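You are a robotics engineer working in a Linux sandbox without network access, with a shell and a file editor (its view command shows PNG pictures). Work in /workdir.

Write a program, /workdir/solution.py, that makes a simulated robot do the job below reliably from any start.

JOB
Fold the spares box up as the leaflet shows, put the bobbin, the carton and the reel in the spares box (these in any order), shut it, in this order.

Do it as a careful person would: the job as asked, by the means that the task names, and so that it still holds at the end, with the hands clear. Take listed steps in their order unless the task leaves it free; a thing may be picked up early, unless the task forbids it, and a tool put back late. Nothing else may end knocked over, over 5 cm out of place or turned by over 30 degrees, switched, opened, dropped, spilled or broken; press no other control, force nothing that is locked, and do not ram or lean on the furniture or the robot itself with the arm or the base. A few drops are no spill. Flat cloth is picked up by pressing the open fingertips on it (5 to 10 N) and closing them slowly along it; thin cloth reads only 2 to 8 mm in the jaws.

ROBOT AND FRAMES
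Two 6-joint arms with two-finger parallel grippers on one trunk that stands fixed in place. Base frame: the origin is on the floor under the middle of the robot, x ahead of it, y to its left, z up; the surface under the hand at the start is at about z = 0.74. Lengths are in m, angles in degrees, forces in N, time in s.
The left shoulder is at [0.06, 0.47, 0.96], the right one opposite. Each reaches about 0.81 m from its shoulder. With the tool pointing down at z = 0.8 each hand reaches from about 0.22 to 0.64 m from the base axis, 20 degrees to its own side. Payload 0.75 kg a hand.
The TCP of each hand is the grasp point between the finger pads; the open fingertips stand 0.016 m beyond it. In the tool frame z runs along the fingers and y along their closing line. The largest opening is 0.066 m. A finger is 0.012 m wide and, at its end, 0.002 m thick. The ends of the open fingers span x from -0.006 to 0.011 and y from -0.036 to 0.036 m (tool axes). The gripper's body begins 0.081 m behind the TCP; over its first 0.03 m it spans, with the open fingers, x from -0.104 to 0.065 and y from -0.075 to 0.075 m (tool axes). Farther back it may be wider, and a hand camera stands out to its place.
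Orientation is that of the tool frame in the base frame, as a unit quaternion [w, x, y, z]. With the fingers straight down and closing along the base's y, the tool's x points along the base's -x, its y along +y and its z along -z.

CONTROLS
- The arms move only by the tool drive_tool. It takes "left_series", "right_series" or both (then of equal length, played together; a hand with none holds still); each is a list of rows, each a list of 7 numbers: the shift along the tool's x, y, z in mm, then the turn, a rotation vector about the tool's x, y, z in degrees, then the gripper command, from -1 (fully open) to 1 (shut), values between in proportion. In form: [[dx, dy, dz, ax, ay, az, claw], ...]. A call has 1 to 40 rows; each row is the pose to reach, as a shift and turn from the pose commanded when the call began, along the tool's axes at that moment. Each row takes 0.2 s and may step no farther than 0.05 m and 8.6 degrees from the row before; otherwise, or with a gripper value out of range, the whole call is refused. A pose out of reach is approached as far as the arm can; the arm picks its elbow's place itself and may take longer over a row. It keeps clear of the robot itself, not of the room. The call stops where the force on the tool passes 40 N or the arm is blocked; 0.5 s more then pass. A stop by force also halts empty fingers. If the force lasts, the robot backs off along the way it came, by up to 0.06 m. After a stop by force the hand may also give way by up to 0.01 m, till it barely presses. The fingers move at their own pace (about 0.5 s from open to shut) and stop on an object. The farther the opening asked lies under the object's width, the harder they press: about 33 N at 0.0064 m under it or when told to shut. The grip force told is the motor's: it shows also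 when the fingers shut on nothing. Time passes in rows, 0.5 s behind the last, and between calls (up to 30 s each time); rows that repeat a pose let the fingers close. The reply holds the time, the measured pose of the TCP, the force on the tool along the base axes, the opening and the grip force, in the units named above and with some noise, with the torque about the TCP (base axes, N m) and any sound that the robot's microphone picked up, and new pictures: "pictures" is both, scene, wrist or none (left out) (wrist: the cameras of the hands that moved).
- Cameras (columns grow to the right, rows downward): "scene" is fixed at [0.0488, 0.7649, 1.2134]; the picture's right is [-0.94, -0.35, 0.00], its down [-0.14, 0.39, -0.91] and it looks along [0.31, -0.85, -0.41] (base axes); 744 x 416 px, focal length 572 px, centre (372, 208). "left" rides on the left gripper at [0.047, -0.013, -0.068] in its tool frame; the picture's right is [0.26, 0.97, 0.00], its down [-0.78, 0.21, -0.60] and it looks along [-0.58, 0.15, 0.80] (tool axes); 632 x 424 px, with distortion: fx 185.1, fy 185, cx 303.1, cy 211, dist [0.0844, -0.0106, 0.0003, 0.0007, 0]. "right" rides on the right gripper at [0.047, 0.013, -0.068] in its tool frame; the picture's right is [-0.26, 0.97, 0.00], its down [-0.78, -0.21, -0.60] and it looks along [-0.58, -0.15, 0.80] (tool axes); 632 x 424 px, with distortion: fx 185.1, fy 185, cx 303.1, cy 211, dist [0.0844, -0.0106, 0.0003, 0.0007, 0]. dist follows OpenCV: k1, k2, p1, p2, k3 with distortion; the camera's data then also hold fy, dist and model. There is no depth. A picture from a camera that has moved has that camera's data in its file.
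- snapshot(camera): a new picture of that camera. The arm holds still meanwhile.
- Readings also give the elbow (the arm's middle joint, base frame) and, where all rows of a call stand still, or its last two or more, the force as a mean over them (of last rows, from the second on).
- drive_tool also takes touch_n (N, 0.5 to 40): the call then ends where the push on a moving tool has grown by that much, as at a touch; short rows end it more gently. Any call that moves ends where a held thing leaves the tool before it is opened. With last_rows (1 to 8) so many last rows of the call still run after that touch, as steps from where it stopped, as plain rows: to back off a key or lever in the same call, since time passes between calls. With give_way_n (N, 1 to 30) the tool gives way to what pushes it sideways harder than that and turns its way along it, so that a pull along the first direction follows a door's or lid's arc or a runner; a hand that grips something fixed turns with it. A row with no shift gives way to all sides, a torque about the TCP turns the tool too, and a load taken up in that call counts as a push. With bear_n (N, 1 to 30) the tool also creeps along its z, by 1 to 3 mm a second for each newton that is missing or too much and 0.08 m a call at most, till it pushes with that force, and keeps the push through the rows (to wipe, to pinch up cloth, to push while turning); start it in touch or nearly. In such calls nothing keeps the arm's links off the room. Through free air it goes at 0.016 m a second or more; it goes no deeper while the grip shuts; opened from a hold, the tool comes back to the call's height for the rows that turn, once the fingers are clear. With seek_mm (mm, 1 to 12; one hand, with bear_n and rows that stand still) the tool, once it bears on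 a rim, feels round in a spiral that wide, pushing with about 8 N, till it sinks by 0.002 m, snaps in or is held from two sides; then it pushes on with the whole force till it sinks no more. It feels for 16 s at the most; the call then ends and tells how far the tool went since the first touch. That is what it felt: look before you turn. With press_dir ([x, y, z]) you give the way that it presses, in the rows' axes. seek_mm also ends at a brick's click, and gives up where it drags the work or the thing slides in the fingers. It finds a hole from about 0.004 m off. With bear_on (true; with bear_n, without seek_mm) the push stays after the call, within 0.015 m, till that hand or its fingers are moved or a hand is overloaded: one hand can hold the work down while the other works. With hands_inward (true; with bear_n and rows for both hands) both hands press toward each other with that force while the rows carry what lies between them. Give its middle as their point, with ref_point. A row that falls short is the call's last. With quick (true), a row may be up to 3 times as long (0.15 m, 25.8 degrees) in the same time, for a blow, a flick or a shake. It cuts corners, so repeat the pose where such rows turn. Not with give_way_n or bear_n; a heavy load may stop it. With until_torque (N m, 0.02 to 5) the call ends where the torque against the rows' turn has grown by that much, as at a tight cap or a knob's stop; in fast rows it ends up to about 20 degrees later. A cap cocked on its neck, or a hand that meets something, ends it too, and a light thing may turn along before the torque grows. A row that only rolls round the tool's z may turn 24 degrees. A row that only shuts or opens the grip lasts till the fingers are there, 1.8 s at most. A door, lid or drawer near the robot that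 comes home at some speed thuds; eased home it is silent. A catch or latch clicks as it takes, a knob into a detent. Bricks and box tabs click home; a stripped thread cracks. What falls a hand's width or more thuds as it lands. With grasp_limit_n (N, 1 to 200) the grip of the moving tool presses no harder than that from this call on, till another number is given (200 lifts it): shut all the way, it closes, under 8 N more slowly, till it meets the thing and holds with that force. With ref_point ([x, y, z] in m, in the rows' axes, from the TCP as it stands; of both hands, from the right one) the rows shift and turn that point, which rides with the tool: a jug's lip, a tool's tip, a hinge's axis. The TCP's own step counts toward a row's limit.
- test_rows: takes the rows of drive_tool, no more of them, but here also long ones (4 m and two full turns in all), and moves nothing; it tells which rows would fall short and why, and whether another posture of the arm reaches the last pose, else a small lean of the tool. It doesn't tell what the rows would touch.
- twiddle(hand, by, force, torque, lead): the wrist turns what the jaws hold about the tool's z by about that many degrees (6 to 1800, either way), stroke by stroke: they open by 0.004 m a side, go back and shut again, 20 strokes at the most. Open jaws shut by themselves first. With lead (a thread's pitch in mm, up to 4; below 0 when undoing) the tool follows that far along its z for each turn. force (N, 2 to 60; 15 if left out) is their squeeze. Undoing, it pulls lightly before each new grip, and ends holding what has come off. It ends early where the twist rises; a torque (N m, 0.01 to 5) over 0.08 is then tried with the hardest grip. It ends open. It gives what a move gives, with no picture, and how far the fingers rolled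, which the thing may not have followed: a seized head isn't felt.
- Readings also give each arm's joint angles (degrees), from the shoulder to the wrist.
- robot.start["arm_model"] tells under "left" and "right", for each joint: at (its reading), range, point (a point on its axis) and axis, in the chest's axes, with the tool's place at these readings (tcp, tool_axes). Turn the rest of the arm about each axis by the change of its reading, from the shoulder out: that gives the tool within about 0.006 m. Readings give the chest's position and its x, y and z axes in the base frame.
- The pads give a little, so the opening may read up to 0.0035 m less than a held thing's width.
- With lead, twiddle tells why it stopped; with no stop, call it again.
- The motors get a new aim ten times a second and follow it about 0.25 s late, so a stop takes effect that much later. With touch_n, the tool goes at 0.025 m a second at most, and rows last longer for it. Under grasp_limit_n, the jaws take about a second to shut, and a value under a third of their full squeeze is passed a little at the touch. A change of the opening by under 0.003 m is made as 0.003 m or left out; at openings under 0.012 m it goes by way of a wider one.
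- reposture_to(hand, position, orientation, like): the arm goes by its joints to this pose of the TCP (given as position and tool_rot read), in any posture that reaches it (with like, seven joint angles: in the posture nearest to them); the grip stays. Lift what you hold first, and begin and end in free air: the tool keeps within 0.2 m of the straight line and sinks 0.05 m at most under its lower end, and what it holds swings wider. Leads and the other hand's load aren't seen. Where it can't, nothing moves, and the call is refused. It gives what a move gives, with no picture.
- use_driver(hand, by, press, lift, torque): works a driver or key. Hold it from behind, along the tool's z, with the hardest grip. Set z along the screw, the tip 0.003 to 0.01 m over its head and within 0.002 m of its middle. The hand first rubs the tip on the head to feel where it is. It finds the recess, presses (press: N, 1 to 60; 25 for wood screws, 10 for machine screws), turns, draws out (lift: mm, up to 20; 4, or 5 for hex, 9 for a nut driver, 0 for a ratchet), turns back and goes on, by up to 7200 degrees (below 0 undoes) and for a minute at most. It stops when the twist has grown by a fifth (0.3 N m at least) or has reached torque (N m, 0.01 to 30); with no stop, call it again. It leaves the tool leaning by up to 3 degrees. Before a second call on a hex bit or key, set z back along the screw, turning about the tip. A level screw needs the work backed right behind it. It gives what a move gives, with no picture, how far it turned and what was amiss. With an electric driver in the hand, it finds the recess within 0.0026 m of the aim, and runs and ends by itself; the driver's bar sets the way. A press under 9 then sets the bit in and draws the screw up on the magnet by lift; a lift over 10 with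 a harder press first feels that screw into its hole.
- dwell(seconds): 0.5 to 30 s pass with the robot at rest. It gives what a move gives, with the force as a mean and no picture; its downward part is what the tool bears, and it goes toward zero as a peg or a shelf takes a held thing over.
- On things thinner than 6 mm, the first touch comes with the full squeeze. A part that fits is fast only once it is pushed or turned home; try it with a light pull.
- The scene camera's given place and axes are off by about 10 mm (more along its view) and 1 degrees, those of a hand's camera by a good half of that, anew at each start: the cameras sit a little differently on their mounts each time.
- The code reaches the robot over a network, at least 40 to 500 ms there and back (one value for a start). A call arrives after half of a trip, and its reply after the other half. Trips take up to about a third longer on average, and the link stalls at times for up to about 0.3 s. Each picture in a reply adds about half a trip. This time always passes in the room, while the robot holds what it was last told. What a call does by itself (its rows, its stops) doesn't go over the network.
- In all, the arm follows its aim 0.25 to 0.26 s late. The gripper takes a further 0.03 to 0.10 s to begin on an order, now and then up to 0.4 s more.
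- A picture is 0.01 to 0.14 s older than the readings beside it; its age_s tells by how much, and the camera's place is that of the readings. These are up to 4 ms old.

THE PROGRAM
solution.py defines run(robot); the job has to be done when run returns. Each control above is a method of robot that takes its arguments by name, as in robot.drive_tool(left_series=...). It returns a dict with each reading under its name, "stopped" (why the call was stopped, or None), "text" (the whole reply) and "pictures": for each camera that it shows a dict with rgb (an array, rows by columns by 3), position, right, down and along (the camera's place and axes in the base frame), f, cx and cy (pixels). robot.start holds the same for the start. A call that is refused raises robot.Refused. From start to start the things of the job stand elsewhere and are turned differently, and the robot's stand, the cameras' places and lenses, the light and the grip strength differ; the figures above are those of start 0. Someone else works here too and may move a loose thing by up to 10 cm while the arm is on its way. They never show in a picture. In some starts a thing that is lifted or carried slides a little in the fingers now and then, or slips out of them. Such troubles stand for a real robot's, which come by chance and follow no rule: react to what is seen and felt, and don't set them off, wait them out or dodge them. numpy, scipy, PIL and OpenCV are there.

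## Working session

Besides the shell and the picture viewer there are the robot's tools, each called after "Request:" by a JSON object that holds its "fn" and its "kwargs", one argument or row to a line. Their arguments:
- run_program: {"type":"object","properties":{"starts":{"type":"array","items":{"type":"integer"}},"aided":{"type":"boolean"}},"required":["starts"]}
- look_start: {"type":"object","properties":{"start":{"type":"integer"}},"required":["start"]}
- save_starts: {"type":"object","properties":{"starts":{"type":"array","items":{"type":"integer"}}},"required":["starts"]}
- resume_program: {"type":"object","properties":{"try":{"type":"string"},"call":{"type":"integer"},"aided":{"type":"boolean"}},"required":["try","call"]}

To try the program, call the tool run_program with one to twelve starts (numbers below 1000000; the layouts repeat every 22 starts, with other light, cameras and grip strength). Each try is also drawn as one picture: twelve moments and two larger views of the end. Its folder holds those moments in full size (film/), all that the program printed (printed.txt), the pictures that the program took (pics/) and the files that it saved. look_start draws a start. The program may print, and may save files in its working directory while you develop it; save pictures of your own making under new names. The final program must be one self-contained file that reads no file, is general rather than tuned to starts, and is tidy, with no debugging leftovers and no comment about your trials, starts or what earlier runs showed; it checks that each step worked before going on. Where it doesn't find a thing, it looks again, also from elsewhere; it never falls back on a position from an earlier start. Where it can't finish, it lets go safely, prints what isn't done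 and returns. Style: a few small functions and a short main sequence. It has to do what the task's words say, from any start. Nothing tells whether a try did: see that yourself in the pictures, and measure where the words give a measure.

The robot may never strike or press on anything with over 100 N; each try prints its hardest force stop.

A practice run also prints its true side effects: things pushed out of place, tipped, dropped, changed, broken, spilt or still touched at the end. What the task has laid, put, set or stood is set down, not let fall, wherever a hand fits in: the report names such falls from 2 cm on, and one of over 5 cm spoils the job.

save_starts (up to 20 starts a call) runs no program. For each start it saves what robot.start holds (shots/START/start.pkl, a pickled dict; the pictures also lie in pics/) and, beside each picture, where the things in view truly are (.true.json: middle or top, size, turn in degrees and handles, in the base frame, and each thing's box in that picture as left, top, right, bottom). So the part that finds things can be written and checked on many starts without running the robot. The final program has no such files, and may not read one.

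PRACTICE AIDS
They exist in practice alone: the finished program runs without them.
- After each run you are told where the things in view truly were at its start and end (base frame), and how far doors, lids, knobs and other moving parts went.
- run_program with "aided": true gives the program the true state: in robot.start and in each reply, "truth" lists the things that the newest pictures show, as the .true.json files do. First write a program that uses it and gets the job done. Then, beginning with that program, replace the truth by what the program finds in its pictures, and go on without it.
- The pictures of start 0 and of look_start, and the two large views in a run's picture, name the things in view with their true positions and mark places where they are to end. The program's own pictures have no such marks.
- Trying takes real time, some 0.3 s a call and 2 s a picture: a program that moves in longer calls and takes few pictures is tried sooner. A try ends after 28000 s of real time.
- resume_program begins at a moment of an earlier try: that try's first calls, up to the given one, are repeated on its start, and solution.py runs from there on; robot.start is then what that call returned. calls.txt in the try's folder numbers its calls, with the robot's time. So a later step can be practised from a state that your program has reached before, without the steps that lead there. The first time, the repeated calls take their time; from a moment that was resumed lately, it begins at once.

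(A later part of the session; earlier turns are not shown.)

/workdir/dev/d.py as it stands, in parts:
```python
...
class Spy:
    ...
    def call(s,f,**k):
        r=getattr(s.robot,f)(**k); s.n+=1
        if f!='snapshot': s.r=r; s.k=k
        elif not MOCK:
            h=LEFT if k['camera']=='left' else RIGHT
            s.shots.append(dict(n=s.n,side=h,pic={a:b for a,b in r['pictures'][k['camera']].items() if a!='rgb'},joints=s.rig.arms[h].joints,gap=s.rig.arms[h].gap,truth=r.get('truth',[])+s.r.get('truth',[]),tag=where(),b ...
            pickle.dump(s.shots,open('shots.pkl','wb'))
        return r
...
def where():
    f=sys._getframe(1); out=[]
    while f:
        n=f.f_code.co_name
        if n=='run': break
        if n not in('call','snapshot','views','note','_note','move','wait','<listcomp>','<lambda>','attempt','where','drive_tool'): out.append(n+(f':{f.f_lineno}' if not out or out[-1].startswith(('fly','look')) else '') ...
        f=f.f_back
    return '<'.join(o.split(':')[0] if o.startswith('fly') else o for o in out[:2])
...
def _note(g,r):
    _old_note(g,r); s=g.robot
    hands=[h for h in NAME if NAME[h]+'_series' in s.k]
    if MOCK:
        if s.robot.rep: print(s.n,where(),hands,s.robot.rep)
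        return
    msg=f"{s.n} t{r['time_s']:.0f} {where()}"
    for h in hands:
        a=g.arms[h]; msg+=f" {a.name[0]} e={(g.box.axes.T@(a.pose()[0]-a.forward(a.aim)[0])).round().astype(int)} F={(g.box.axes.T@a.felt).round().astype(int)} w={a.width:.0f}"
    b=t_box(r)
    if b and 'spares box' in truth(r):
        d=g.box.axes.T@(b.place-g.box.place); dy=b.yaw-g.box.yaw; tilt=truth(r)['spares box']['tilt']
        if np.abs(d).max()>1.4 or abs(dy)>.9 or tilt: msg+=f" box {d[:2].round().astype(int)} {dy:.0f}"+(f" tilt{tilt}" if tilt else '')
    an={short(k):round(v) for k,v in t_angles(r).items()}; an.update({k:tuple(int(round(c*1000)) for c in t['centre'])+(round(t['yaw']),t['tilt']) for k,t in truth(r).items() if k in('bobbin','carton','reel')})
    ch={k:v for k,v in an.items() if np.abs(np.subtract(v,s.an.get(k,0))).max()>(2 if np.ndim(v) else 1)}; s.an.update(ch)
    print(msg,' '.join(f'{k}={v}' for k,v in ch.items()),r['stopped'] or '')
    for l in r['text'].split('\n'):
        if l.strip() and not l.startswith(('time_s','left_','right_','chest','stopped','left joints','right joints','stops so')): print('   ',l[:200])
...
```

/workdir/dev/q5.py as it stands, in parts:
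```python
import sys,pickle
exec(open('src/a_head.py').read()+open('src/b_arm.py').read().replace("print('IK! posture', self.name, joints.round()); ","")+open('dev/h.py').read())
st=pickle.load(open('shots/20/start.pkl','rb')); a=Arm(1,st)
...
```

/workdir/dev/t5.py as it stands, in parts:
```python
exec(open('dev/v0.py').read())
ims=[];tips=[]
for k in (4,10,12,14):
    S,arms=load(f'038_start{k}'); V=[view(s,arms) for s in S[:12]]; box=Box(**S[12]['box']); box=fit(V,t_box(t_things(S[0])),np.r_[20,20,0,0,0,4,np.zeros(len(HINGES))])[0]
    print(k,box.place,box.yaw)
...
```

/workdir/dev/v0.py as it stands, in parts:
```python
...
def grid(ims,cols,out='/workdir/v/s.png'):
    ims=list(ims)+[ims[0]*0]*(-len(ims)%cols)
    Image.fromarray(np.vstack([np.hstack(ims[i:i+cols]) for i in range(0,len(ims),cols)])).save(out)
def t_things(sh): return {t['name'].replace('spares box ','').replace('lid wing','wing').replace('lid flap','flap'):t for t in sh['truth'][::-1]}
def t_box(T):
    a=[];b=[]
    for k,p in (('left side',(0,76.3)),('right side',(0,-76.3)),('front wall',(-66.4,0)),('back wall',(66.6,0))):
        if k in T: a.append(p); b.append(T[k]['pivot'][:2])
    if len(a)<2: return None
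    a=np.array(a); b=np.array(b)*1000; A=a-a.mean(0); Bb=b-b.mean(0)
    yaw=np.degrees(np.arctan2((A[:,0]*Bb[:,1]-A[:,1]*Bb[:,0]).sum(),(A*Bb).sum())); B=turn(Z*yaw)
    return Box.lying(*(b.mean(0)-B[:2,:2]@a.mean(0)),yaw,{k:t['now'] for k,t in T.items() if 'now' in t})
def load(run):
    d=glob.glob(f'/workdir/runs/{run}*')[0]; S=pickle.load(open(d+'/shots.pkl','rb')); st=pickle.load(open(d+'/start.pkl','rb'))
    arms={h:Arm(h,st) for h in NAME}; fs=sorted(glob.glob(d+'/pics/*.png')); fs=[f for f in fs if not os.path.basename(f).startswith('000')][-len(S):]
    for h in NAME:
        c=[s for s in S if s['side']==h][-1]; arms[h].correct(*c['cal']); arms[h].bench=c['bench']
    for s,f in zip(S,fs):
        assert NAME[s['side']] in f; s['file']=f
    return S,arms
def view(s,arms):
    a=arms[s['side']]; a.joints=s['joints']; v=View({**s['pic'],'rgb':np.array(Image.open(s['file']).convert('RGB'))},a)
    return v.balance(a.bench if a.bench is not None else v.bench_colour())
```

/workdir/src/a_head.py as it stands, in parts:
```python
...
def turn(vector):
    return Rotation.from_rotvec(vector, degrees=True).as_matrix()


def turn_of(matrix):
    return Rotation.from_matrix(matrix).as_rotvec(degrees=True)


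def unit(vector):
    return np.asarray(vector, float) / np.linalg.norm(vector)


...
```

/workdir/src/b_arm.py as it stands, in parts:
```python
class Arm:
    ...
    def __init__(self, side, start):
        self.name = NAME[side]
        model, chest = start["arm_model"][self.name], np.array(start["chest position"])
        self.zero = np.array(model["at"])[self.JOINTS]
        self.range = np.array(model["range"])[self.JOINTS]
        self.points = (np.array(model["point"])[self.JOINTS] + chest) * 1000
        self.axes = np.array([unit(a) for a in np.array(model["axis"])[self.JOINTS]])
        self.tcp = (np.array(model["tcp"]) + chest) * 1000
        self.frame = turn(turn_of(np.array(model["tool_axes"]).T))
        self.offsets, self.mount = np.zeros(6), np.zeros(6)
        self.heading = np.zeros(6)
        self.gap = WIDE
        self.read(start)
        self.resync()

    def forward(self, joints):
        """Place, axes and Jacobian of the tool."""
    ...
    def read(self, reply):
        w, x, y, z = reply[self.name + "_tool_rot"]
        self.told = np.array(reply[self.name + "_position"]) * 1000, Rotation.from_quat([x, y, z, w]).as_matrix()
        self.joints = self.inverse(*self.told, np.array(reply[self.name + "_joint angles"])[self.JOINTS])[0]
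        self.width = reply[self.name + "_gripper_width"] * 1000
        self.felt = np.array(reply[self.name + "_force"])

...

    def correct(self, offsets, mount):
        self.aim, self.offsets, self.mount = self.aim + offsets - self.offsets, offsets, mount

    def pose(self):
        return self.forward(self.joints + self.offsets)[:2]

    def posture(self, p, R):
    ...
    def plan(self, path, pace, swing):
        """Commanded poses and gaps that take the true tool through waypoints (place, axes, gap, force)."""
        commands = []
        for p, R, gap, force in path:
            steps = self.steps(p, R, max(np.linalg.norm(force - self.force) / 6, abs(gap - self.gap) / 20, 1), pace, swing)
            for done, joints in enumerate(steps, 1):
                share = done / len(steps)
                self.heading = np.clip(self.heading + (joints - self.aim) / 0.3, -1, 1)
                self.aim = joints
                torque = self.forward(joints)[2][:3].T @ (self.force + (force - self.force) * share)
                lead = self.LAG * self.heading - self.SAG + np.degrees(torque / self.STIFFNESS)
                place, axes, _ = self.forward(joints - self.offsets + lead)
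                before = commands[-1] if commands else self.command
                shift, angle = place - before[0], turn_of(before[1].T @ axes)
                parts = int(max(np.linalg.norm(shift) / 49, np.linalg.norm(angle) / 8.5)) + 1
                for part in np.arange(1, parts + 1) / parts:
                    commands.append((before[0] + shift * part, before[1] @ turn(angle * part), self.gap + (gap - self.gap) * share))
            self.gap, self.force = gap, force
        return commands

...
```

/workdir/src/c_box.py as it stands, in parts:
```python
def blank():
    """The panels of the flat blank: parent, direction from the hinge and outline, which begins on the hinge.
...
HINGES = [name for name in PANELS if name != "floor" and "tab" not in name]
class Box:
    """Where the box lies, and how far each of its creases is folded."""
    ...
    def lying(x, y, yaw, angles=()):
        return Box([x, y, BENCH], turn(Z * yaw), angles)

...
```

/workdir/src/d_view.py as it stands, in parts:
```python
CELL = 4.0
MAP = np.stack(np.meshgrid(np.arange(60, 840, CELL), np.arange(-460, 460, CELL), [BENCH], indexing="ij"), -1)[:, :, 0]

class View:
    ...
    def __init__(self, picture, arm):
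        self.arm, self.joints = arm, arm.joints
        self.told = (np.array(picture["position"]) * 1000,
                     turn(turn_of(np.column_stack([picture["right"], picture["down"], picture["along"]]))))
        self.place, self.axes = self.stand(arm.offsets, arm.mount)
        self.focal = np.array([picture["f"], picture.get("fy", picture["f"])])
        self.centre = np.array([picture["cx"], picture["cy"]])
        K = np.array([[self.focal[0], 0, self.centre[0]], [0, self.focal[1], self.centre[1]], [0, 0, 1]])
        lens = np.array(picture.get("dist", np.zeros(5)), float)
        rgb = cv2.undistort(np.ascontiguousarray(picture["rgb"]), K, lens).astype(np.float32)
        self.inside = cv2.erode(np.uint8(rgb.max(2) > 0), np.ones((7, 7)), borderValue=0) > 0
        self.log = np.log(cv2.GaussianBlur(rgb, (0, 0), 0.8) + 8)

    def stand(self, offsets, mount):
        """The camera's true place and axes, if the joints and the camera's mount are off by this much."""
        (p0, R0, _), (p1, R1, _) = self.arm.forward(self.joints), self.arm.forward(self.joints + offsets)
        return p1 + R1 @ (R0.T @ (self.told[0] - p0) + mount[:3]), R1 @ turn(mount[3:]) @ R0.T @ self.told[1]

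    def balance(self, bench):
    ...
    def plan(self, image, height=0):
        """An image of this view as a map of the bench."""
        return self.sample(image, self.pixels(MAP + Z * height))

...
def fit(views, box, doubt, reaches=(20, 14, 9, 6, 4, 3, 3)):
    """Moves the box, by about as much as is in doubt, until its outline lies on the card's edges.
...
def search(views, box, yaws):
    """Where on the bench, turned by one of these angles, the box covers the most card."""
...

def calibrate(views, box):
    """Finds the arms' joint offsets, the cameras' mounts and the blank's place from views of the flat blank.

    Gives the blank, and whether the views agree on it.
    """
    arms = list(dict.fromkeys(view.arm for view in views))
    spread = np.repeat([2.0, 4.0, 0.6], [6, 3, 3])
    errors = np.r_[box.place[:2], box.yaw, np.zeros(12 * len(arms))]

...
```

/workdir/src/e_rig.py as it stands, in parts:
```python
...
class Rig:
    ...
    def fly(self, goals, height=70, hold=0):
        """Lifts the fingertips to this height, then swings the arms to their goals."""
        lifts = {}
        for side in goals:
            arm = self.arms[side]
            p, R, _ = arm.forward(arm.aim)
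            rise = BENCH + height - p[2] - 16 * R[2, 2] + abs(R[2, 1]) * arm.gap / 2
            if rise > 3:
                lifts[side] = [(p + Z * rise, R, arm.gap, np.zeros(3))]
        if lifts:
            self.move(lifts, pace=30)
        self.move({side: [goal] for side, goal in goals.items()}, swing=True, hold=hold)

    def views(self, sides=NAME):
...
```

View /workdir/v/s.png

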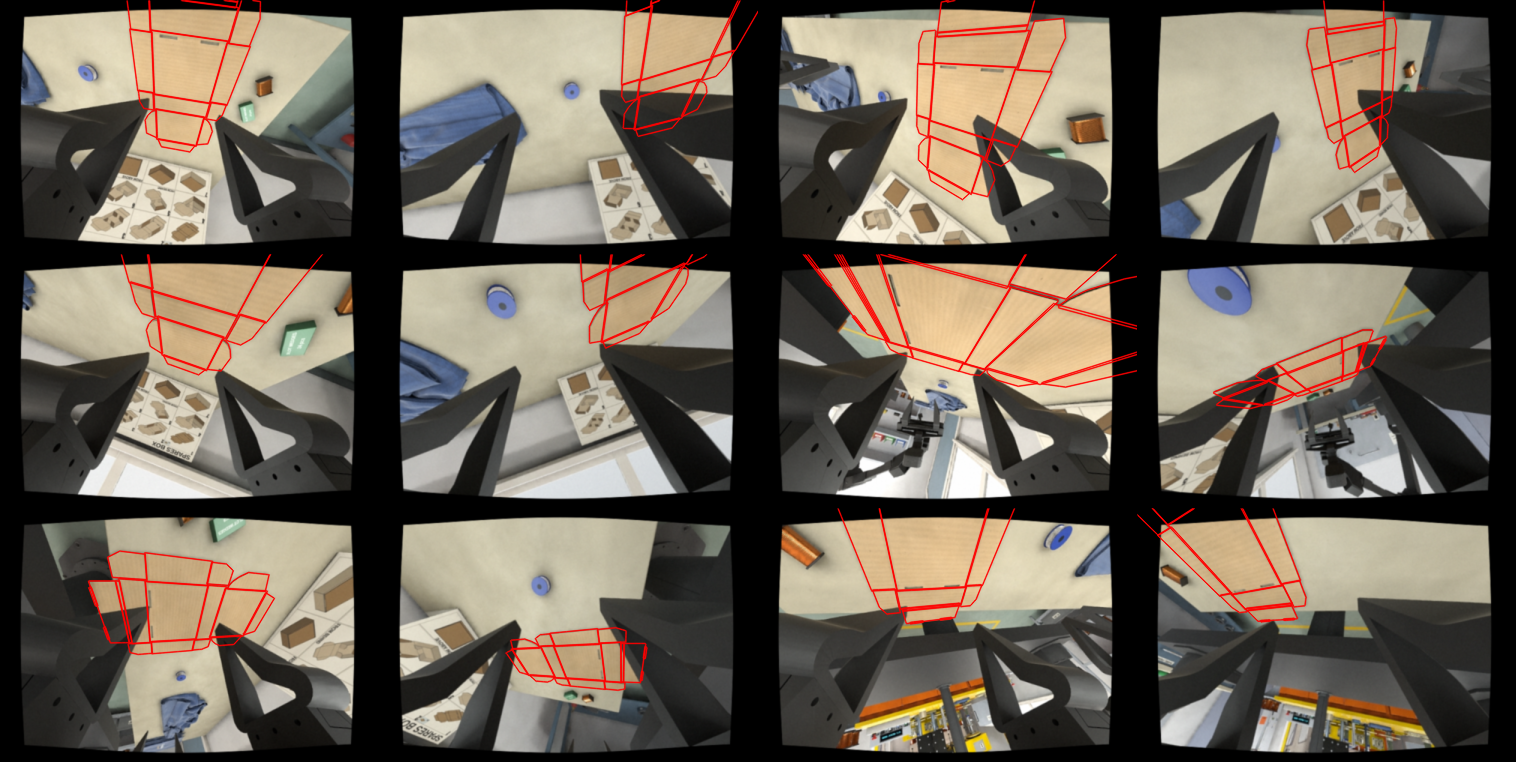

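View /workdir/v/t.png

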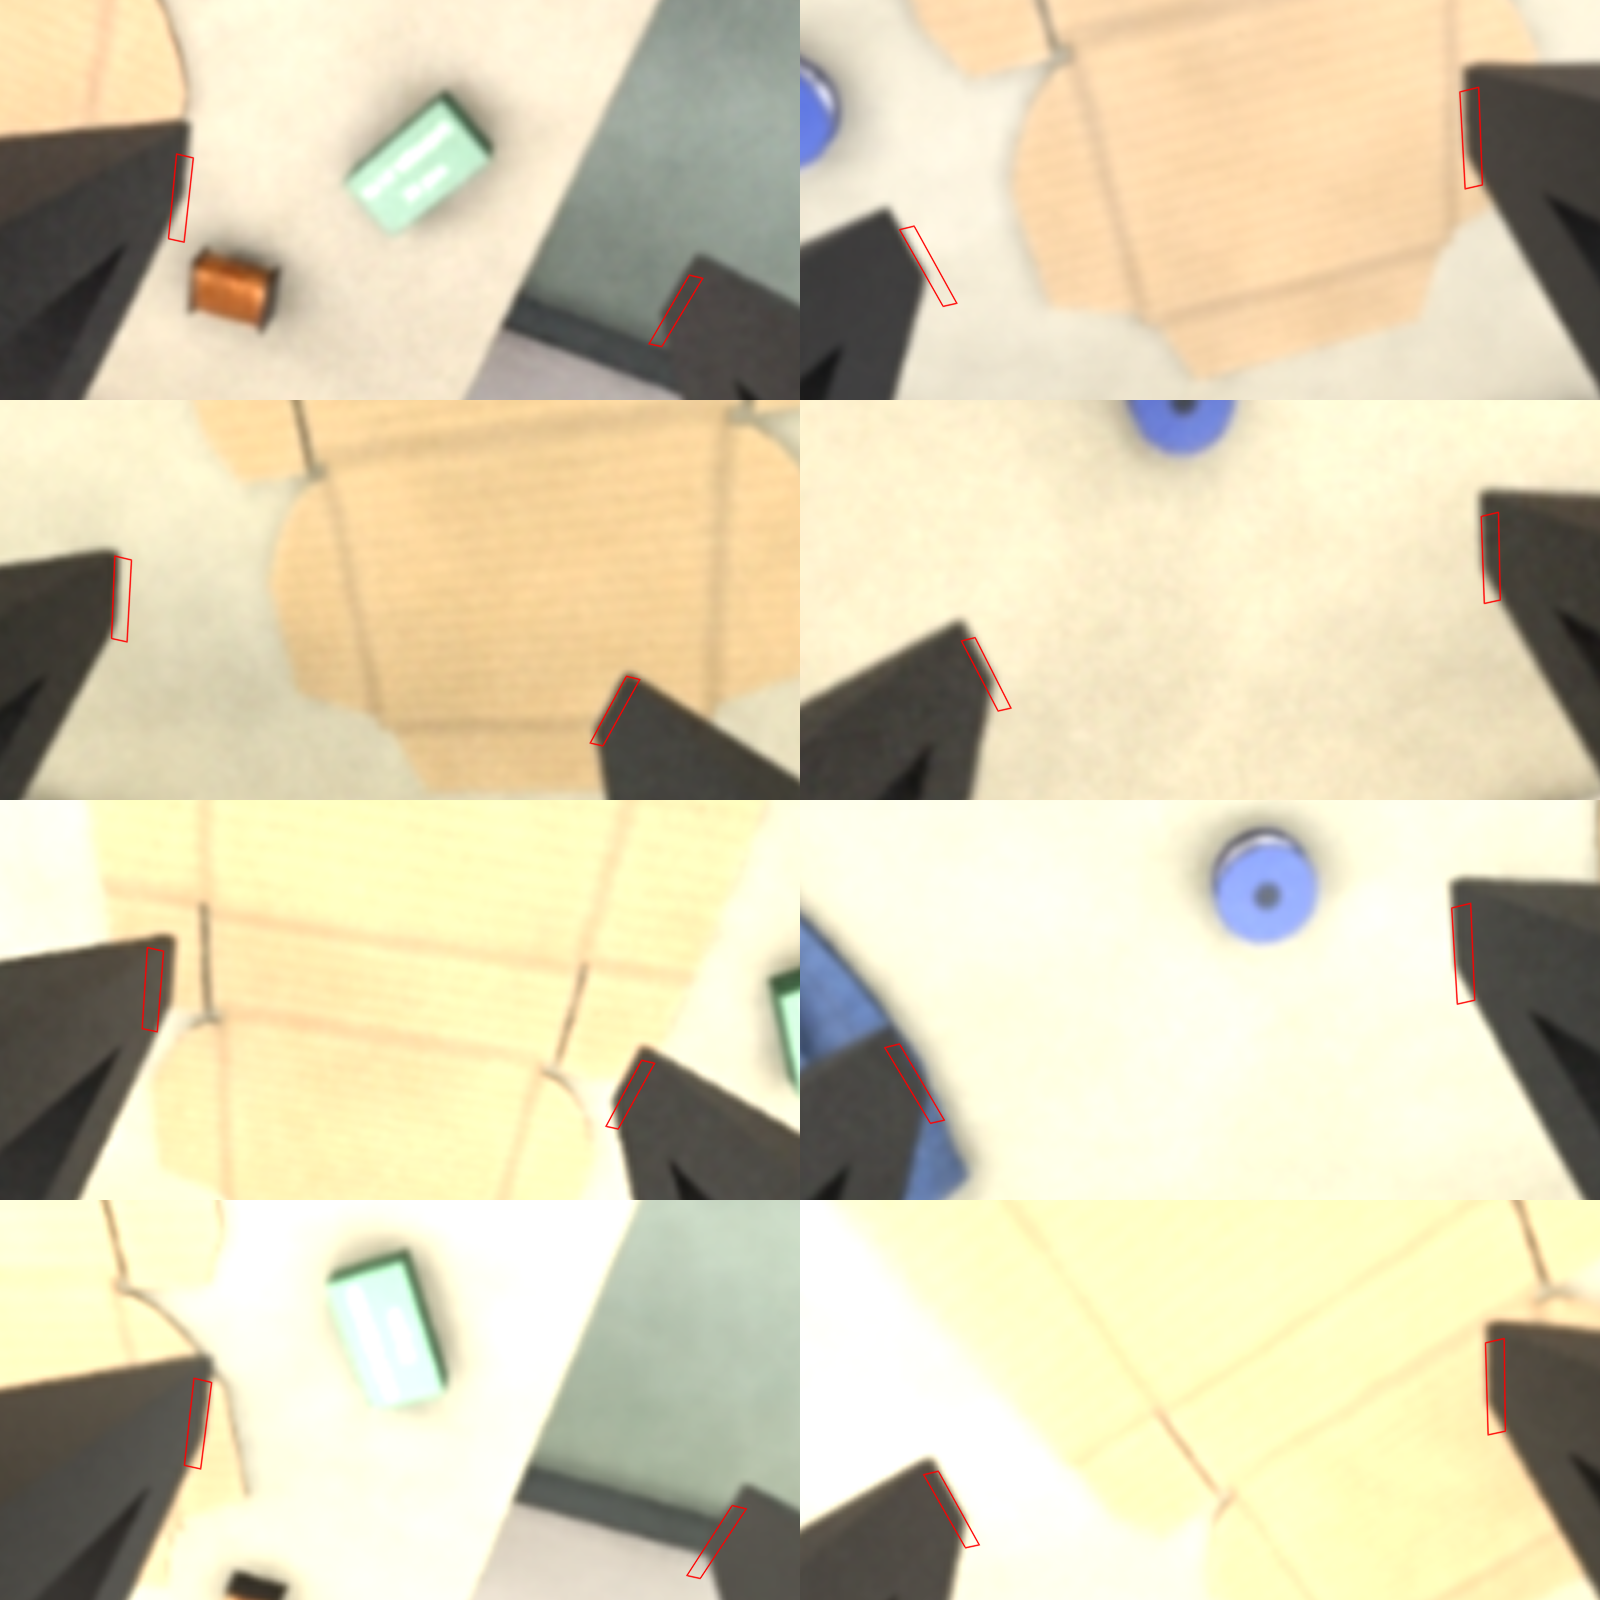

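```bash
cd /workdir && cat > dev/t6.py <<'E'
exec(open('dev/v0.py').read())
def grav(arm,q):
    R,t,P,A=np.eye(3),np.zeros(3),[],[]
    for point,axis,step in zip(arm.points,arm.axes,turn(arm.axes*(q-arm.zero)[:,None])):
        P.append(R@point+t);A.append(R@axis);R,t=R@step,R@(point-step@point)+t
    p=R@arm.tcp+t; Rt=R@arm.frame
    com=[(P[1]+P[2])/2,(P[2]+P[4])/2,P[4]+(p-P[4])*.4-Rt[:,0]*10]; m=[1.4,1.2,1.0]
    return np.array([sum(A[j]@np.cross(c-P[j],-9.8e-3*mm*Z) for k,(c,mm) in enumerate(zip(com,m)) if j<=[1,3,5][k]) for j in range(6)])
D={}
for k in (4,10,12,14):
    S,arms=load(f'038_start{k}'); V=[view(s,arms) for s in S]; tb=t_box(t_things(S[0])); box=fit(V[:12],tb,np.r_[20,20,0,0,0,4,np.zeros(len(HINGES))])[0]; L=[]
    for s,v in zip(S,V):
        f,n,K=fit([v],box,np.r_[20,20,20,4,4,4,np.zeros(len(HINGES))],(8,6,4,3,3))
        if n>60: L.append((v,f,np.linalg.cholesky(np.linalg.inv(np.linalg.inv(K[:6,:6]*3+1e-4*np.eye(6))+np.diag(np.repeat([.3,.08],3)**2))).T,s['side'],grav(v.arm,v.joints)))
    D[k]=L,tb
for mode in ('free','fixed','fixed+flex','free+flex','fixed+base'):
  for k,(L,tb) in D.items():
    def res(x):
        b=Box.lying(*(np.r_[tb.place[:2],tb.yaw]+x[:3])); out=[x[:3]/(30 if 'free' in mode else np.array([.4,.4,.15]))]; E=x[3:].reshape(2,24)
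        out.append((E/np.r_[[3]*6,[5]*3,[.6]*3,[.3 if 'flex' in mode else 1e-3]*6,np.repeat([2,.4],3) if 'base' in mode else [1e-3]*6]).ravel())
        for v,f,W,h,g in L:
            e=E[(1-h)//2]; p,R=v.stand(e[:6]+e[12:18]*g,e[6:12]); T=turn(e[21:]); p=T@(p-v.arm.points[0])+v.arm.points[0]+e[18:21]; R=T@R; Dm=v.axes@R.T
            out.append(W@np.r_[v.place+Dm@(b.place-p)-f.place,turn_of(Dm@b.axes@f.axes.T)])
        return np.concatenate(out)
    s=least_squares(res,np.zeros(51),method='lm'); E=s.x[3:].reshape(2,24)
    print(mode,k,'rms',np.sqrt((s.fun[51:]**2).mean()).round(2),s.x[:3])
    for e in E: print('     ',e[:6],e[6:12],e[12:18] if 'flex' in mode else e[18:] if 'base' in mode else '')
E
python3 dev/t6.py
```

```text
free 4 rms 0.53 [0.62 2.3  0.01]
      [-1.2  -0.38  0.55  1.84  0.44  1.36] [-1.02 -5.51 -0.39 -0.15  0.57  0.02] 
      [-0.97 -0.09 -0.04  3.27  0.11 -2.89] [-8.52 -0.18  5.03  0.27  0.49 -0.12] 
free 10 rms 0.3 [ 2.13 -2.24 -0.3 ]
      [-0.92 -0.19  0.05  3.57 -0.55 -4.06] [ 5.32  2.32  0.08 -0.06 -0.33  0.12] 
      [-0.52  0.19 -0.19  0.04  0.88 -0.47] [-1.23 -3.48 -1.8   0.42  0.02  0.02] 
free 12 rms 0.79 [-2.76 -0.98 -0.06]
      [ 0.98  0.16  0.09 -2.35  0.08 -0.97] [ 4.46 -5.54 -6.61 -1.11 -0.23  0.1 ] 
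      [ 2.07  1.44 -1.5  -7.11  2.51  0.87] [-6.7   0.58  8.91  0.12 -0.5   0.  ] 
free 14 rms 0.58 [-2.27  4.57 -0.28]
      [ 1.25  0.34 -0.11 -4.29  0.36  1.4 ] [-1.08 -9.26  5.44  0.45  0.61  0.05] 
      [-0.95  0.31 -0.51  3.06  1.6  -1.58] [-1.21 -2.35  7.08 -0.09 -0.05 -0.03] 
fixed 4 rms 0.57 [ 0.02  0.37 -0.04]
      [-1.04 -0.28  0.37  1.9   0.44  1.48] [-1.27 -5.79 -0.03 -0.21  0.62  0.02] 
      [-1.08 -0.33  0.33  3.25  0.03 -2.96] [-8.49 -0.5   4.76  0.21  0.48 -0.12] 
fixed 10 rms 0.44 [ 0.43 -0.3  -0.21]
      [-0.99 -0.52  0.56  3.59 -0.65 -4.07] [ 5.49  2.7  -0.03 -0.01 -0.39  0.13] 
      [-0.28  0.33 -0.38  0.11  0.91 -0.35] [-1.33 -3.34 -1.63  0.45  0.03  0.02] 
fixed 12 rms 0.81 [-0.21 -0.01  0.04]
      [ 0.73  0.4  -0.23 -2.41  0.19 -1.06] [ 4.45 -5.55 -7.1  -1.1  -0.2   0.1 ] 
      [ 1.97  1.71 -1.93 -7.12  2.56  0.81] [-7.14  0.49  9.24  0.11 -0.44 -0.  ] 
fixed 14 rms 0.8 [-0.6   0.72 -0.1 ]
      [ 1.35  0.57 -0.58 -4.15  0.33  1.64] [-1.94 -9.48  7.12  0.36  0.74  0.06] 
      [-1.27  0.32 -0.47  2.81  1.69 -1.9 ] [-0.96 -3.01  5.7  -0.23 -0.02 -0.03] 
fixed+flex 4 rms 0.49 [-0.06  0.27 -0.05]
      [-1.03 -0.23  0.41  1.92  0.49  1.46] [-1.24 -5.81 -0.05 -0.23  0.63  0.02] [-0.   -0.   -0.02  0.05 -0.08 -0.  ]
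      [-1.16 -0.59  0.48  3.34  0.05 -3.08] [-8.7  -0.39  4.33  0.24  0.56 -0.13] [ 0.    0.04 -0.04 -0.08 -0.34 -0.01]
fixed+flex 10 rms 0.39 [ 0.28 -0.19 -0.15]
      [-1.05 -1.07  0.88  3.69 -0.71 -4.1 ] [ 5.15  2.61  0.43 -0.03 -0.3   0.14] [-0.    0.05 -0.03  0.11 -0.11 -0.  ]
      [-0.26  0.42 -0.51  0.11  0.91 -0.36] [-1.32 -3.41 -1.6   0.44  0.04  0.02] [ 0.   -0.01  0.03  0.06 -0.03  0.01]
fixed+flex 12 rms 0.59 [-0.05 -0.03  0.03]
      [ 0.83  0.67 -0.52 -2.59  0.11 -0.88] [ 4.6  -5.21 -7.14 -0.98 -0.26  0.09] [-0.   -0.03  0.08 -0.17  0.41 -0.02]
      [ 2.08  4.19 -2.68 -7.4   2.56  1.09] [-6.34  0.52  8.03  0.03 -0.6   0.01] [ 0.   -0.25  0.13 -0.16  0.26 -0.01]
fixed+flex 14 rms 0.57 [-0.25  0.38 -0.15]
      [ 1.39  1.6  -1.48 -4.27  0.45  1.68] [-1.39 -9.42  5.86  0.45  0.6   0.05] [-0.   -0.06  0.1  -0.04  0.36 -0.01]
      [-1.36  0.59 -0.42  2.83  1.67 -1.98] [-1.   -2.82  5.35 -0.18  0.02 -0.04] [ 0.   -0.03 -0.01 -0.18 -0.36 -0.03]
free+flex 4 rms 0.45 [-0.14  2.5   0.01]
      [-1.18 -0.71  0.82  1.89  0.43  1.37] [-1.12 -5.54 -0.17 -0.18  0.61  0.02] [-0.    0.02 -0.02  0.09 -0.15  0.  ]
      [-0.94 -0.19  0.2   3.34  0.1  -2.92] [-8.65 -0.04  4.7   0.31  0.53 -0.13] [ 0.    0.02 -0.05 -0.12 -0.22 -0.02]
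free+flex 10 rms 0.29 [ 2.17 -2.23 -0.28]
      [-0.94 -0.19  0.11  3.58 -0.55 -4.06] [ 5.27  2.23 -0.02 -0.08 -0.32  0.13] [-0.    0.   -0.02 -0.05 -0.04 -0.01]
      [-0.53  0.19 -0.35  0.05  0.88 -0.48] [-1.21 -3.54 -1.77  0.41  0.03  0.02] [ 0.   -0.    0.04  0.06 -0.06  0.01]
free+flex 12 rms 0.59 [-1.13 -0.81  0.01]
      [ 0.95  0.55 -0.34 -2.54  0.08 -0.81] [ 4.53 -5.33 -6.83 -1.01 -0.27  0.09] [-0.   -0.03  0.05 -0.16  0.47 -0.03]
      [ 2.1   3.86 -2.35 -7.4   2.52  1.08] [-6.21  0.55  7.96  0.04 -0.61  0.01] [ 0.   -0.23  0.12 -0.13  0.25 -0.01]
free+flex 14 rms 0.45 [-1.21  4.46 -0.28]
      [ 1.21  0.84 -0.86 -4.35  0.4   1.43] [-0.94 -9.2   5.13  0.51  0.56  0.05] [-0.   -0.03  0.11  0.07  0.18  0.  ]
      [-1.    0.86 -0.37  2.98  1.62 -1.59] [-1.34 -2.3   6.73 -0.08 -0.01 -0.03] [ 0.   -0.05 -0.07 -0.19 -0.03 -0.03]
fixed+base 4 rms 0.38 [ 0.01  0.11 -0.02]
      [-0.94 -0.19  0.27  1.97  0.48  1.55] [-1.28 -5.8  -0.06 -0.23  0.62  0.01] [ 0.28  0.57 -0.81 -0.03 -0.11  0.02]
      [-0.92  0.04 -0.07  3.27  0.05 -2.86] [-8.82  0.15  5.4   0.35  0.54 -0.13] [-0.44 -3.27 -0.65  0.23  0.01 -0.02]
fixed+base 10 rms 0.28 [ 0.1  -0.05 -0.08]
      [-1.1  -0.36  0.21  3.57 -0.6  -4.06] [ 5.36  2.24  0.31 -0.09 -0.34  0.13] [-2.67  1.28  0.27 -0.    0.11  0.02]
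      [-0.2   0.43 -0.43  0.11  0.93 -0.35] [-1.46 -3.32 -1.84  0.45  0.05  0.02] [ 0.1  -0.1  -0.72  0.06 -0.09 -0.  ]
fixed+base 12 rms 0.36 [-0.05 -0.04 -0.03]
      [ 0.74  0.55  0.04 -2.36  0.14 -1.07] [ 4.64 -4.28 -7.96 -0.85 -0.24  0.09] [ 0.24 -1.74 -1.01  0.03 -0.55 -0.01]
      [ 1.93  1.46 -1.31 -6.9   2.46  0.9 ] [-6.38  0.8   7.09  0.11 -0.5   0.01] [ 1.09  2.81  0.37 -0.32 -0.54  0.03]
fixed+base 14 rms 0.37 [-0.08  0.16 -0.13]
      [ 1.3   0.52 -0.45 -4.01  0.46  1.64] [-1.17 -8.96  6.14  0.48  0.59  0.05] [ 0.62 -2.65 -0.09  0.3  -0.38 -0.02]
      [-1.18  0.55 -0.31  2.85  1.56 -1.84] [-1.38 -2.51  5.75 -0.14  0.04 -0.04] [ 1.49 -1.35 -0.87  0.36 -0.21 -0.02]
```

```bash
cd /workdir && python3 - <<'E'
s=open('src/b_arm.py').read()
s=s.replace("self.offsets, self.mount = np.zeros(6), np.zeros(6)\n","self.errors = self.offsets, self.footing, self.mount = np.zeros((3, 6))\n")
s=s.replace('''    def correct(self, offsets, mount):
        self.aim, self.offsets, self.mount = self.aim + offsets - self.offsets, offsets, mount

    def pose(self):
        return self.forward(self.joints + self.offsets)[:2]
''','''    def correct(self, errors):
        """Takes over how far the joints, the arm's footing and the camera's mount are off."""
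        self.aim = self.aim + errors[0] - self.offsets
        self.errors = self.offsets, self.footing, self.mount = errors

    def true(self, joints, footing):
        p, R, _ = self.forward(joints)
        tilt = turn(footing[3:])
        return tilt @ (p - self.points[1]) + self.points[1] + footing[:3], tilt @ R

    def pose(self):
        return self.true(self.joints + self.offsets, self.footing)

    def aimed(self):
        return self.true(self.aim, self.footing)
''')
s=s.replace('''        commands = []
        for p, R, gap, force in path:
''','''        commands, level = [], turn(-self.footing[3:])
        for p, R, gap, force in path:
            p, R = level @ (p - self.points[1] - self.footing[:3]) + self.points[1], level @ R
''')
open('src/b_arm.py','w').write(s)
s=open('src/d_view.py').read()
s=s.replace("self.stand(arm.offsets, arm.mount)","self.stand(*arm.errors)").replace('''    def stand(self, offsets, mount):
        """The camera's true place and axes, if the joints and the camera's mount are off by this much."""
        (p0, R0, _), (p1, R1, _) = self.arm.forward(self.joints), self.arm.forward(self.joints + offsets)
        return p1 + R1 @ (R0.T @ (self.told[0] - p0) + mount[:3]), R1 @ turn(mount[3:]) @ R0.T @ self.told[1]
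''','''    def stand(self, offsets, footing, mount):
        """The camera's true place and axes, if the arm is off by this much."""
        p, R = self.arm.true(self.joints + offsets, footing)
        return p + R @ (self.seat[0] + mount[:3]), R @ turn(mount[3:]) @ self.seat[1]
''').replace('''        self.told = (np.array(picture["position"]) * 1000,
                     turn(turn_of(np.column_stack([picture["right"], picture["down"], picture["along"]]))))
''','''        p, R, _ = arm.forward(arm.joints)
        axes = turn(turn_of(np.column_stack([picture["right"], picture["down"], picture["along"]])))
        self.seat = R.T @ (np.array(picture["position"]) * 1000 - p), R.T @ axes
''')
a=s.index('def calibrate')
s=s[:a]+'''def fingertips(views):
    """The directions in which one camera sees the near corners of its open fingertips."""
    view = views[0]
    rows, columns = np.nonzero(np.exp(np.max([each.colour.mean(2) for each in views], axis=0)) < 0.62)
    dark = (np.c_[columns, rows] - view.centre) / view.focal
    seen = []
    for corner in CORNERS:
        near, beyond = (bearing(point, *view.seat) for point in (corner, corner + [1, -np.sign(corner[1]), 0]))
        close = dark[np.linalg.norm(dark - near, axis=1) < 0.2]
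        height = close @ unit(beyond - near)
        seen.append(close[height > height.max() - 1 / view.focal[0]].mean(0))
    return np.array(seen)


def bearing(points, place, axes):
    local = (points - place) @ axes
    return local[..., :2] / local[..., 2:]


def calibrate(views, box):
    """Finds the errors of both arms and the blank's place from views of the flat blank.

    Gives the blank, and whether the views agree on it.
    """
    own = {view.arm: [each for each in views if each.arm is view.arm] for view in views}
    tips = {arm: fingertips(own[arm]) for arm in own}
    spread = np.repeat([2.5, 2.0, 0.4, 5.0, 0.6], [6, 3, 3, 3, 3])
    numbers = np.r_[box.place[:2], box.yaw, np.zeros(36)]

    def misses(numbers):
        box, errors = Box.lying(*numbers[:3]), dict(zip(own, numbers[3:].reshape(2, 3, 6)))
        out = []
        for view, seen, weight in sights:
            place, axes = view.stand(*errors[view.arm])
            D = view.axes @ axes.T
            out.append(weight @ np.r_[view.place + D @ (box.place - place) - seen.place, turn_of(D @ box.axes @ seen.axes.T)])
        for arm in own:
            (place, axes), mount = own[arm][0].seat, errors[arm][2]
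            out += [(bearing(CORNERS, place + mount[:3], turn(mount[3:]) @ axes) - tips[arm]).ravel() / TIPW,
                    errors[arm].ravel() / spread]
        return np.concatenate(out)

    for reaches in ((36, 30, 24, 18, 12, 8, 5, 3), (16, 10, 6, 4, 3), (6, 4, 3, 3)):
        sights = []
        for view in views:
            seen, count, known = fit([view], box, np.r_[20, 20, 20, 4, 4, 4, np.zeros(len(HINGES))], reaches)
            if count > 40:
                scatter = np.linalg.inv(3 * known[:6, :6] + 1e-4 * np.eye(6)) + np.diag(np.repeat([0.3, 0.08], 3) ** 2)
                sights.append((view, seen, np.linalg.cholesky(np.linalg.inv(scatter)).T))
        solution = least_squares(misses, numbers, loss="soft_l1" if reaches[0] > 20 else "cauchy", f_scale=4, max_nfev=10)
        numbers, box = solution.x, Box.lying(*solution.x[:3])
        for arm, errors in zip(own, numbers[3:].reshape(2, 3, 6)):
            arm.correct(errors)
        for view in views:
            view.place, view.axes = view.stand(*view.arm.errors)
    agree = [view for (view, _, _), miss in zip(sights, solution.fun[:6 * len(sights)].reshape(-1, 6)) if np.abs(miss).max() < 4]
    return box, all(sum(view in agree for view in own[arm]) >= 4 for arm in own)
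'''
s=s.replace("CELL = 4.0\n","CORNERS = np.array([[8.5, 33, 16], [8.5, -33, 16]])\nTIPW = 0.004\nCELL = 4.0\n")
open('src/d_view.py','w').write(s)
s=open('src/e_rig.py').read().replace("p, R, _ = arm.forward(arm.aim)","p, R = arm.aimed()"); open('src/e_rig.py','w').write(s)
s=open('dev/d.py').read().replace("cal=(s.rig.arms[h].offsets,s.rig.arms[h].mount)","cal=s.rig.arms[h].errors").replace("a.forward(a.aim)[0]","a.aimed()[0]"); open('dev/d.py','w').write(s)
s=open('dev/v0.py').read().replace("arms[h].correct(*c['cal']);","arms[h].correct(c['cal'] if len(c['cal'])==3 else np.zeros((3,6)));"); open('dev/v0.py','w').write(s)
E
cat > dev/t7.py <<'E'
exec(open('dev/v0.py').read())
for TIPW in (1e3,0.004):
  C=[]
  for k in (4,10,12,14):
    S,arms=load(f'038_start{k}'); V=[view(s,arms) for s in S[:12]]; tb=t_box(t_things(S[0])); t0=time.process_time()
    box,ok=calibrate(V,search(V[:2],tb,range(-60,61,5))); print(k,ok,box.place-tb.place,round(box.yaw-tb.yaw,2),round(time.process_time()-t0,1))
    for a in arms.values():
        W=[v for v in V if v.arm is a]; tips=fingertips(W); p,R=W[0].seat; p=p+a.mount[:3]; R=turn(a.mount[3:])@R
        c=least_squares(lambda c:(bearing(np.array([c*[1,1,1]+[0,33,0],c+[0,-33,0]]),p,R)-tips).ravel()*185,[8,0,16]); C.append(c.x)
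        print('   ',a.errors.ravel().round(1),c.x,c.fun.round(1))
  print(np.mean(C,0),np.std(C,0))
E
python3 dev/t7.py
```

```text
4 True [0.58 1.94 0.  ] -0.03 3.4
    [-1.1 -0.3  0.4  1.9  0.5  1.4  0.   0.9 -0.1 -0.  -0.1  0.  -1.1 -5.6 -0.4 -0.2  0.6 -0. ] [ 9.57 -1.38 14.34] [ 0.3 -1.1 -0.2  1. ]
    [-0.9  0.2 -0.1  3.3  0.1 -2.8 -0.  -0.9 -0.2  0.2 -0.1 -0.  -8.4  0.2  4.8  0.4  0.5 -0.2] [ 8.82 -0.17 13.12] [-0.1 -0.5  0.1  0.6]
10 True [ 1.92 -1.55  0.  ] -0.29 3.3
    [-0.9 -0.1  0.1  3.6 -0.6 -4.   0.   0.4  0.1 -0.  -0.   0.   5.2  2.  -0.3 -0.1 -0.3  0.2] [ 7.33 -1.06 13.17] [ 0. -0. -0.  0.]
    [-0.4  0.3 -0.3  0.1  0.9 -0.4 -0.  -0.4 -0.9  0.1 -0.1 -0.  -1.4 -3.4 -1.9  0.4  0.   0. ] [ 8.89 -0.18 13.51] [ 0.1  0.3 -0.1 -0.3]
12 True [-12.76  -9.6    0.  ] -1.17 3.1
    [ 2.3 -0.2  0.5 -2.2 -0.2 -0.5 -2.6 -1.1  0.3  0.1 -0.3 -0.   4.3 -3.4 -4.2 -0.8 -0.3  0.4] [ 6.61  0.33 17.84] [ 0.1 -0.4 -0.1  0.4]
    [ 2.1 -0.4  0.6 -6.6  2.6  1.6 -1.7  0.2 -1.2 -0.9 -0.3  0.1 -3.4  1.4  2.6  0.2 -0.8 -0.1] [11.11  0.75 10.61] [ 0.2  0.8 -0.2 -0.9]
14 True [-2.    3.69  0.  ] -0.19 3.8
    [ 1.3  0.3 -0.1 -4.1  0.3  1.5 -0.1 -0.5 -0.1  0.2 -0.3 -0.  -1.1 -9.1  6.2  0.5  0.6  0. ] [ 9.37 -0.37 14.41] [-0.  0.  0. -0.]
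    [-1.   0.6 -0.3  3.   1.5 -1.7  0.1  0.5 -0.9  0.3 -0.2 -0.  -1.4 -2.4  6.1 -0.1  0.  -0.1] [ 8.17  0.11 13.88] [ 0.1  0.3 -0.1 -0.3]
[ 8.73 -0.25 13.86] [1.3  0.65 1.87]
4 True [1.14 2.96 0.  ] -0.05 3.2
    [-1.1 -0.3  0.5  1.8  0.4  0.8  0.   1.5 -0.4 -0.1 -0.   0.  -2.  -4.8  0.4  0.   0.7 -0.5] [ 8.98 -0.49 15.16] [ 0.1 -0.5 -0.1  0.4]
    [-0.9  0.1 -0.1  3.3 -0.1 -2.6 -0.  -1.5  0.9  0.2  0.1 -0.  -8.5  0.2  7.   0.4  0.5 -0.5] [ 8.67 -0.04 15.34] [-0.  -0.1  0.   0.1]
10 True [ 2.98 -2.59  0.  ] -0.3 3.5
    [-0.9 -0.1 -0.1  3.6 -0.6 -4.   0.   1.2  2.4  0.1  0.1  0.   6.5  3.4  2.3  0.1 -0.5  0.3] [ 8.27 -0.11 15.63] [ 0. -0. -0.  0.]
    [-0.6  0.1 -0.1  0.1  0.7 -0.6 -0.  -1.2 -0.   0.1  0.  -0.  -1.6 -3.1 -0.1  0.5  0.   0.2] [ 8.72 -0.03 15.39] [ 0.   0.1 -0.  -0.1]
12 True [-8.2  -6.94  0.  ] -0.5 3.1
    [ 2.1  0.5 -0.3 -2.2  0.3 -1.1 -3.3 -2.2  0.   0.2 -0.3  0.5  6.3 -4.9 -6.4 -1.  -0.5 -0.1] [ 8.32 -0.42 15.3 ] [-0.  0.  0. -0.]
    [ 2.4 -0.3 -0.1 -6.9  2.4  0.6 -2.9 -0.  -0.4 -0.9  0.1 -0.4 -6.2  1.4  7.   0.2 -0.5  0.5] [ 8.85  0.49 15.12] [ 0.1  0.2 -0.1 -0.3]
14 True [-1.44  4.47  0.  ] -0.19 3.3
    [ 1.2  0.3  0.1 -4.1  0.2  1.4 -0.1  0.2  0.5  0.1 -0.3 -0.  -1.7 -8.8  7.1  0.5  0.6  0.1] [ 8.89 -0.17 15.36] [ 0. -0. -0.  0.]
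    [-1.   0.6 -0.5  3.   1.5 -1.8  0.1 -0.2  1.   0.2 -0.1 -0.  -1.  -2.4  7.9 -0.1 -0.1  0.1] [ 8.48  0.02 15.64] [ 0.   0.1 -0.  -0.2]
[ 8.65 -0.09 15.37] [0.25 0.28 0.18]
```

```bash
cd /workdir && sed -i 's/CORNERS = np.array(.*/CORNERS = np.array([[8.7, 33, 14.2], [8.7, -33, 14.2]])/; /^TIPW/d; s/\/ TIPW/\/ 0.004/; s/loss="soft_l1" if reaches\[0\] > 20 else "cauchy", f_scale=4, max_nfev=10)/x_scale="jac", loss="soft_l1", f_scale=3, max_nfev=10)/' src/d_view.py && cat > dev/t8.py <<'E'
exec(open('dev/v0.py').read())
ims=[]
for k in (4,10,12,14):
    S,arms=load(f'038_start{k}'); V=[view(s,arms) for s in S[:12]]; tb=t_box(t_things(S[0])); t0=time.process_time()
    box,ok=calibrate(V,search(V[:2],tb,range(-60,61,5))); print(k,ok,box.place-tb.place,round(box.yaw-tb.yaw,2),round(time.process_time()-t0,1))
    for a in arms.values(): print('   ',a.errors.ravel().round(1))
    C=np.array([np.where((v.plan(v.ground+v.card)>.99)[...,None],v.plan(v.colour),np.nan) for v in V]); M=np.nan_to_num(np.nanmedian(C,0),nan=-2)
    im=np.uint8(np.clip(np.exp(M)*190,0,255))[::-1,::-1]
    ims.append(cv2.resize(im,None,fx=2,fy=2))
    for s in S[12:]: v=view(s,arms); ims.append(cv2.resize(np.uint8(np.clip(np.exp(v.colour)*190,0,255))[20:300,140:470],(460,390)))
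grid(ims,4)
E
python3 dev/t8.py 2>&1 | grep -v -i warn
```

```text
  C=np.array([np.where((v.plan(v.ground+v.card)>.99)[...,None],v.plan(v.colour),np.nan) for v in V]); M=np.nan_to_num(np.nanmedian(C,0),nan=-2)
4 True [0.85 2.48 0.  ] -0.04 3.3
    [-1.1 -0.2  0.4  1.8  0.5  0.9  0.   0.9 -1.  -0.1 -0.1  0.  -1.9 -4.7 -1.   0.   0.7 -0.5]
    [-1.   0.1 -0.1  3.3  0.  -2.6 -0.  -0.9  0.1  0.2 -0.  -0.  -8.4  0.2  5.6  0.4  0.5 -0.5]
10 True [ 2.26 -2.49  0.  ] -0.35 3.4
    [-0.8 -0.1 -0.2  3.6 -0.5 -4.   0.   0.8  1.5  0.1  0.   0.   6.5  3.4  1.1  0.1 -0.5  0.2]
    [-0.5  0.2 -0.2  0.1  0.9 -0.6 -0.  -0.8 -0.8  0.1 -0.  -0.  -1.5 -3.1 -1.4  0.5  0.   0.2]
12 True [ 0.6  -4.39  0.  ] -0.38 3.1
    [ 1.   0.9 -0.7 -2.4  0.3 -1.3  0.  -2.3  0.5  0.1 -0.4 -0.   5.7 -3.8 -6.7 -0.8 -0.4  0. ]
    [ 1.6  1.1 -0.9 -7.   2.5  0.5 -0.   2.3 -0.6 -0.3 -0.5  0.  -6.4  1.   6.1  0.1 -0.5  0.4]
14 True [-1.78  3.66  0.  ] -0.23 3.1
    [ 1.3  0.4 -0.1 -4.1  0.3  1.5 -0.1 -0.5 -0.5  0.1 -0.3 -0.  -1.7 -8.8  5.7  0.5  0.6  0. ]
    [-1.   0.6 -0.4  3.   1.5 -1.8  0.1  0.5 -0.2  0.2 -0.2 -0.  -0.9 -2.5  6.6 -0.1 -0.1  0.1]
```

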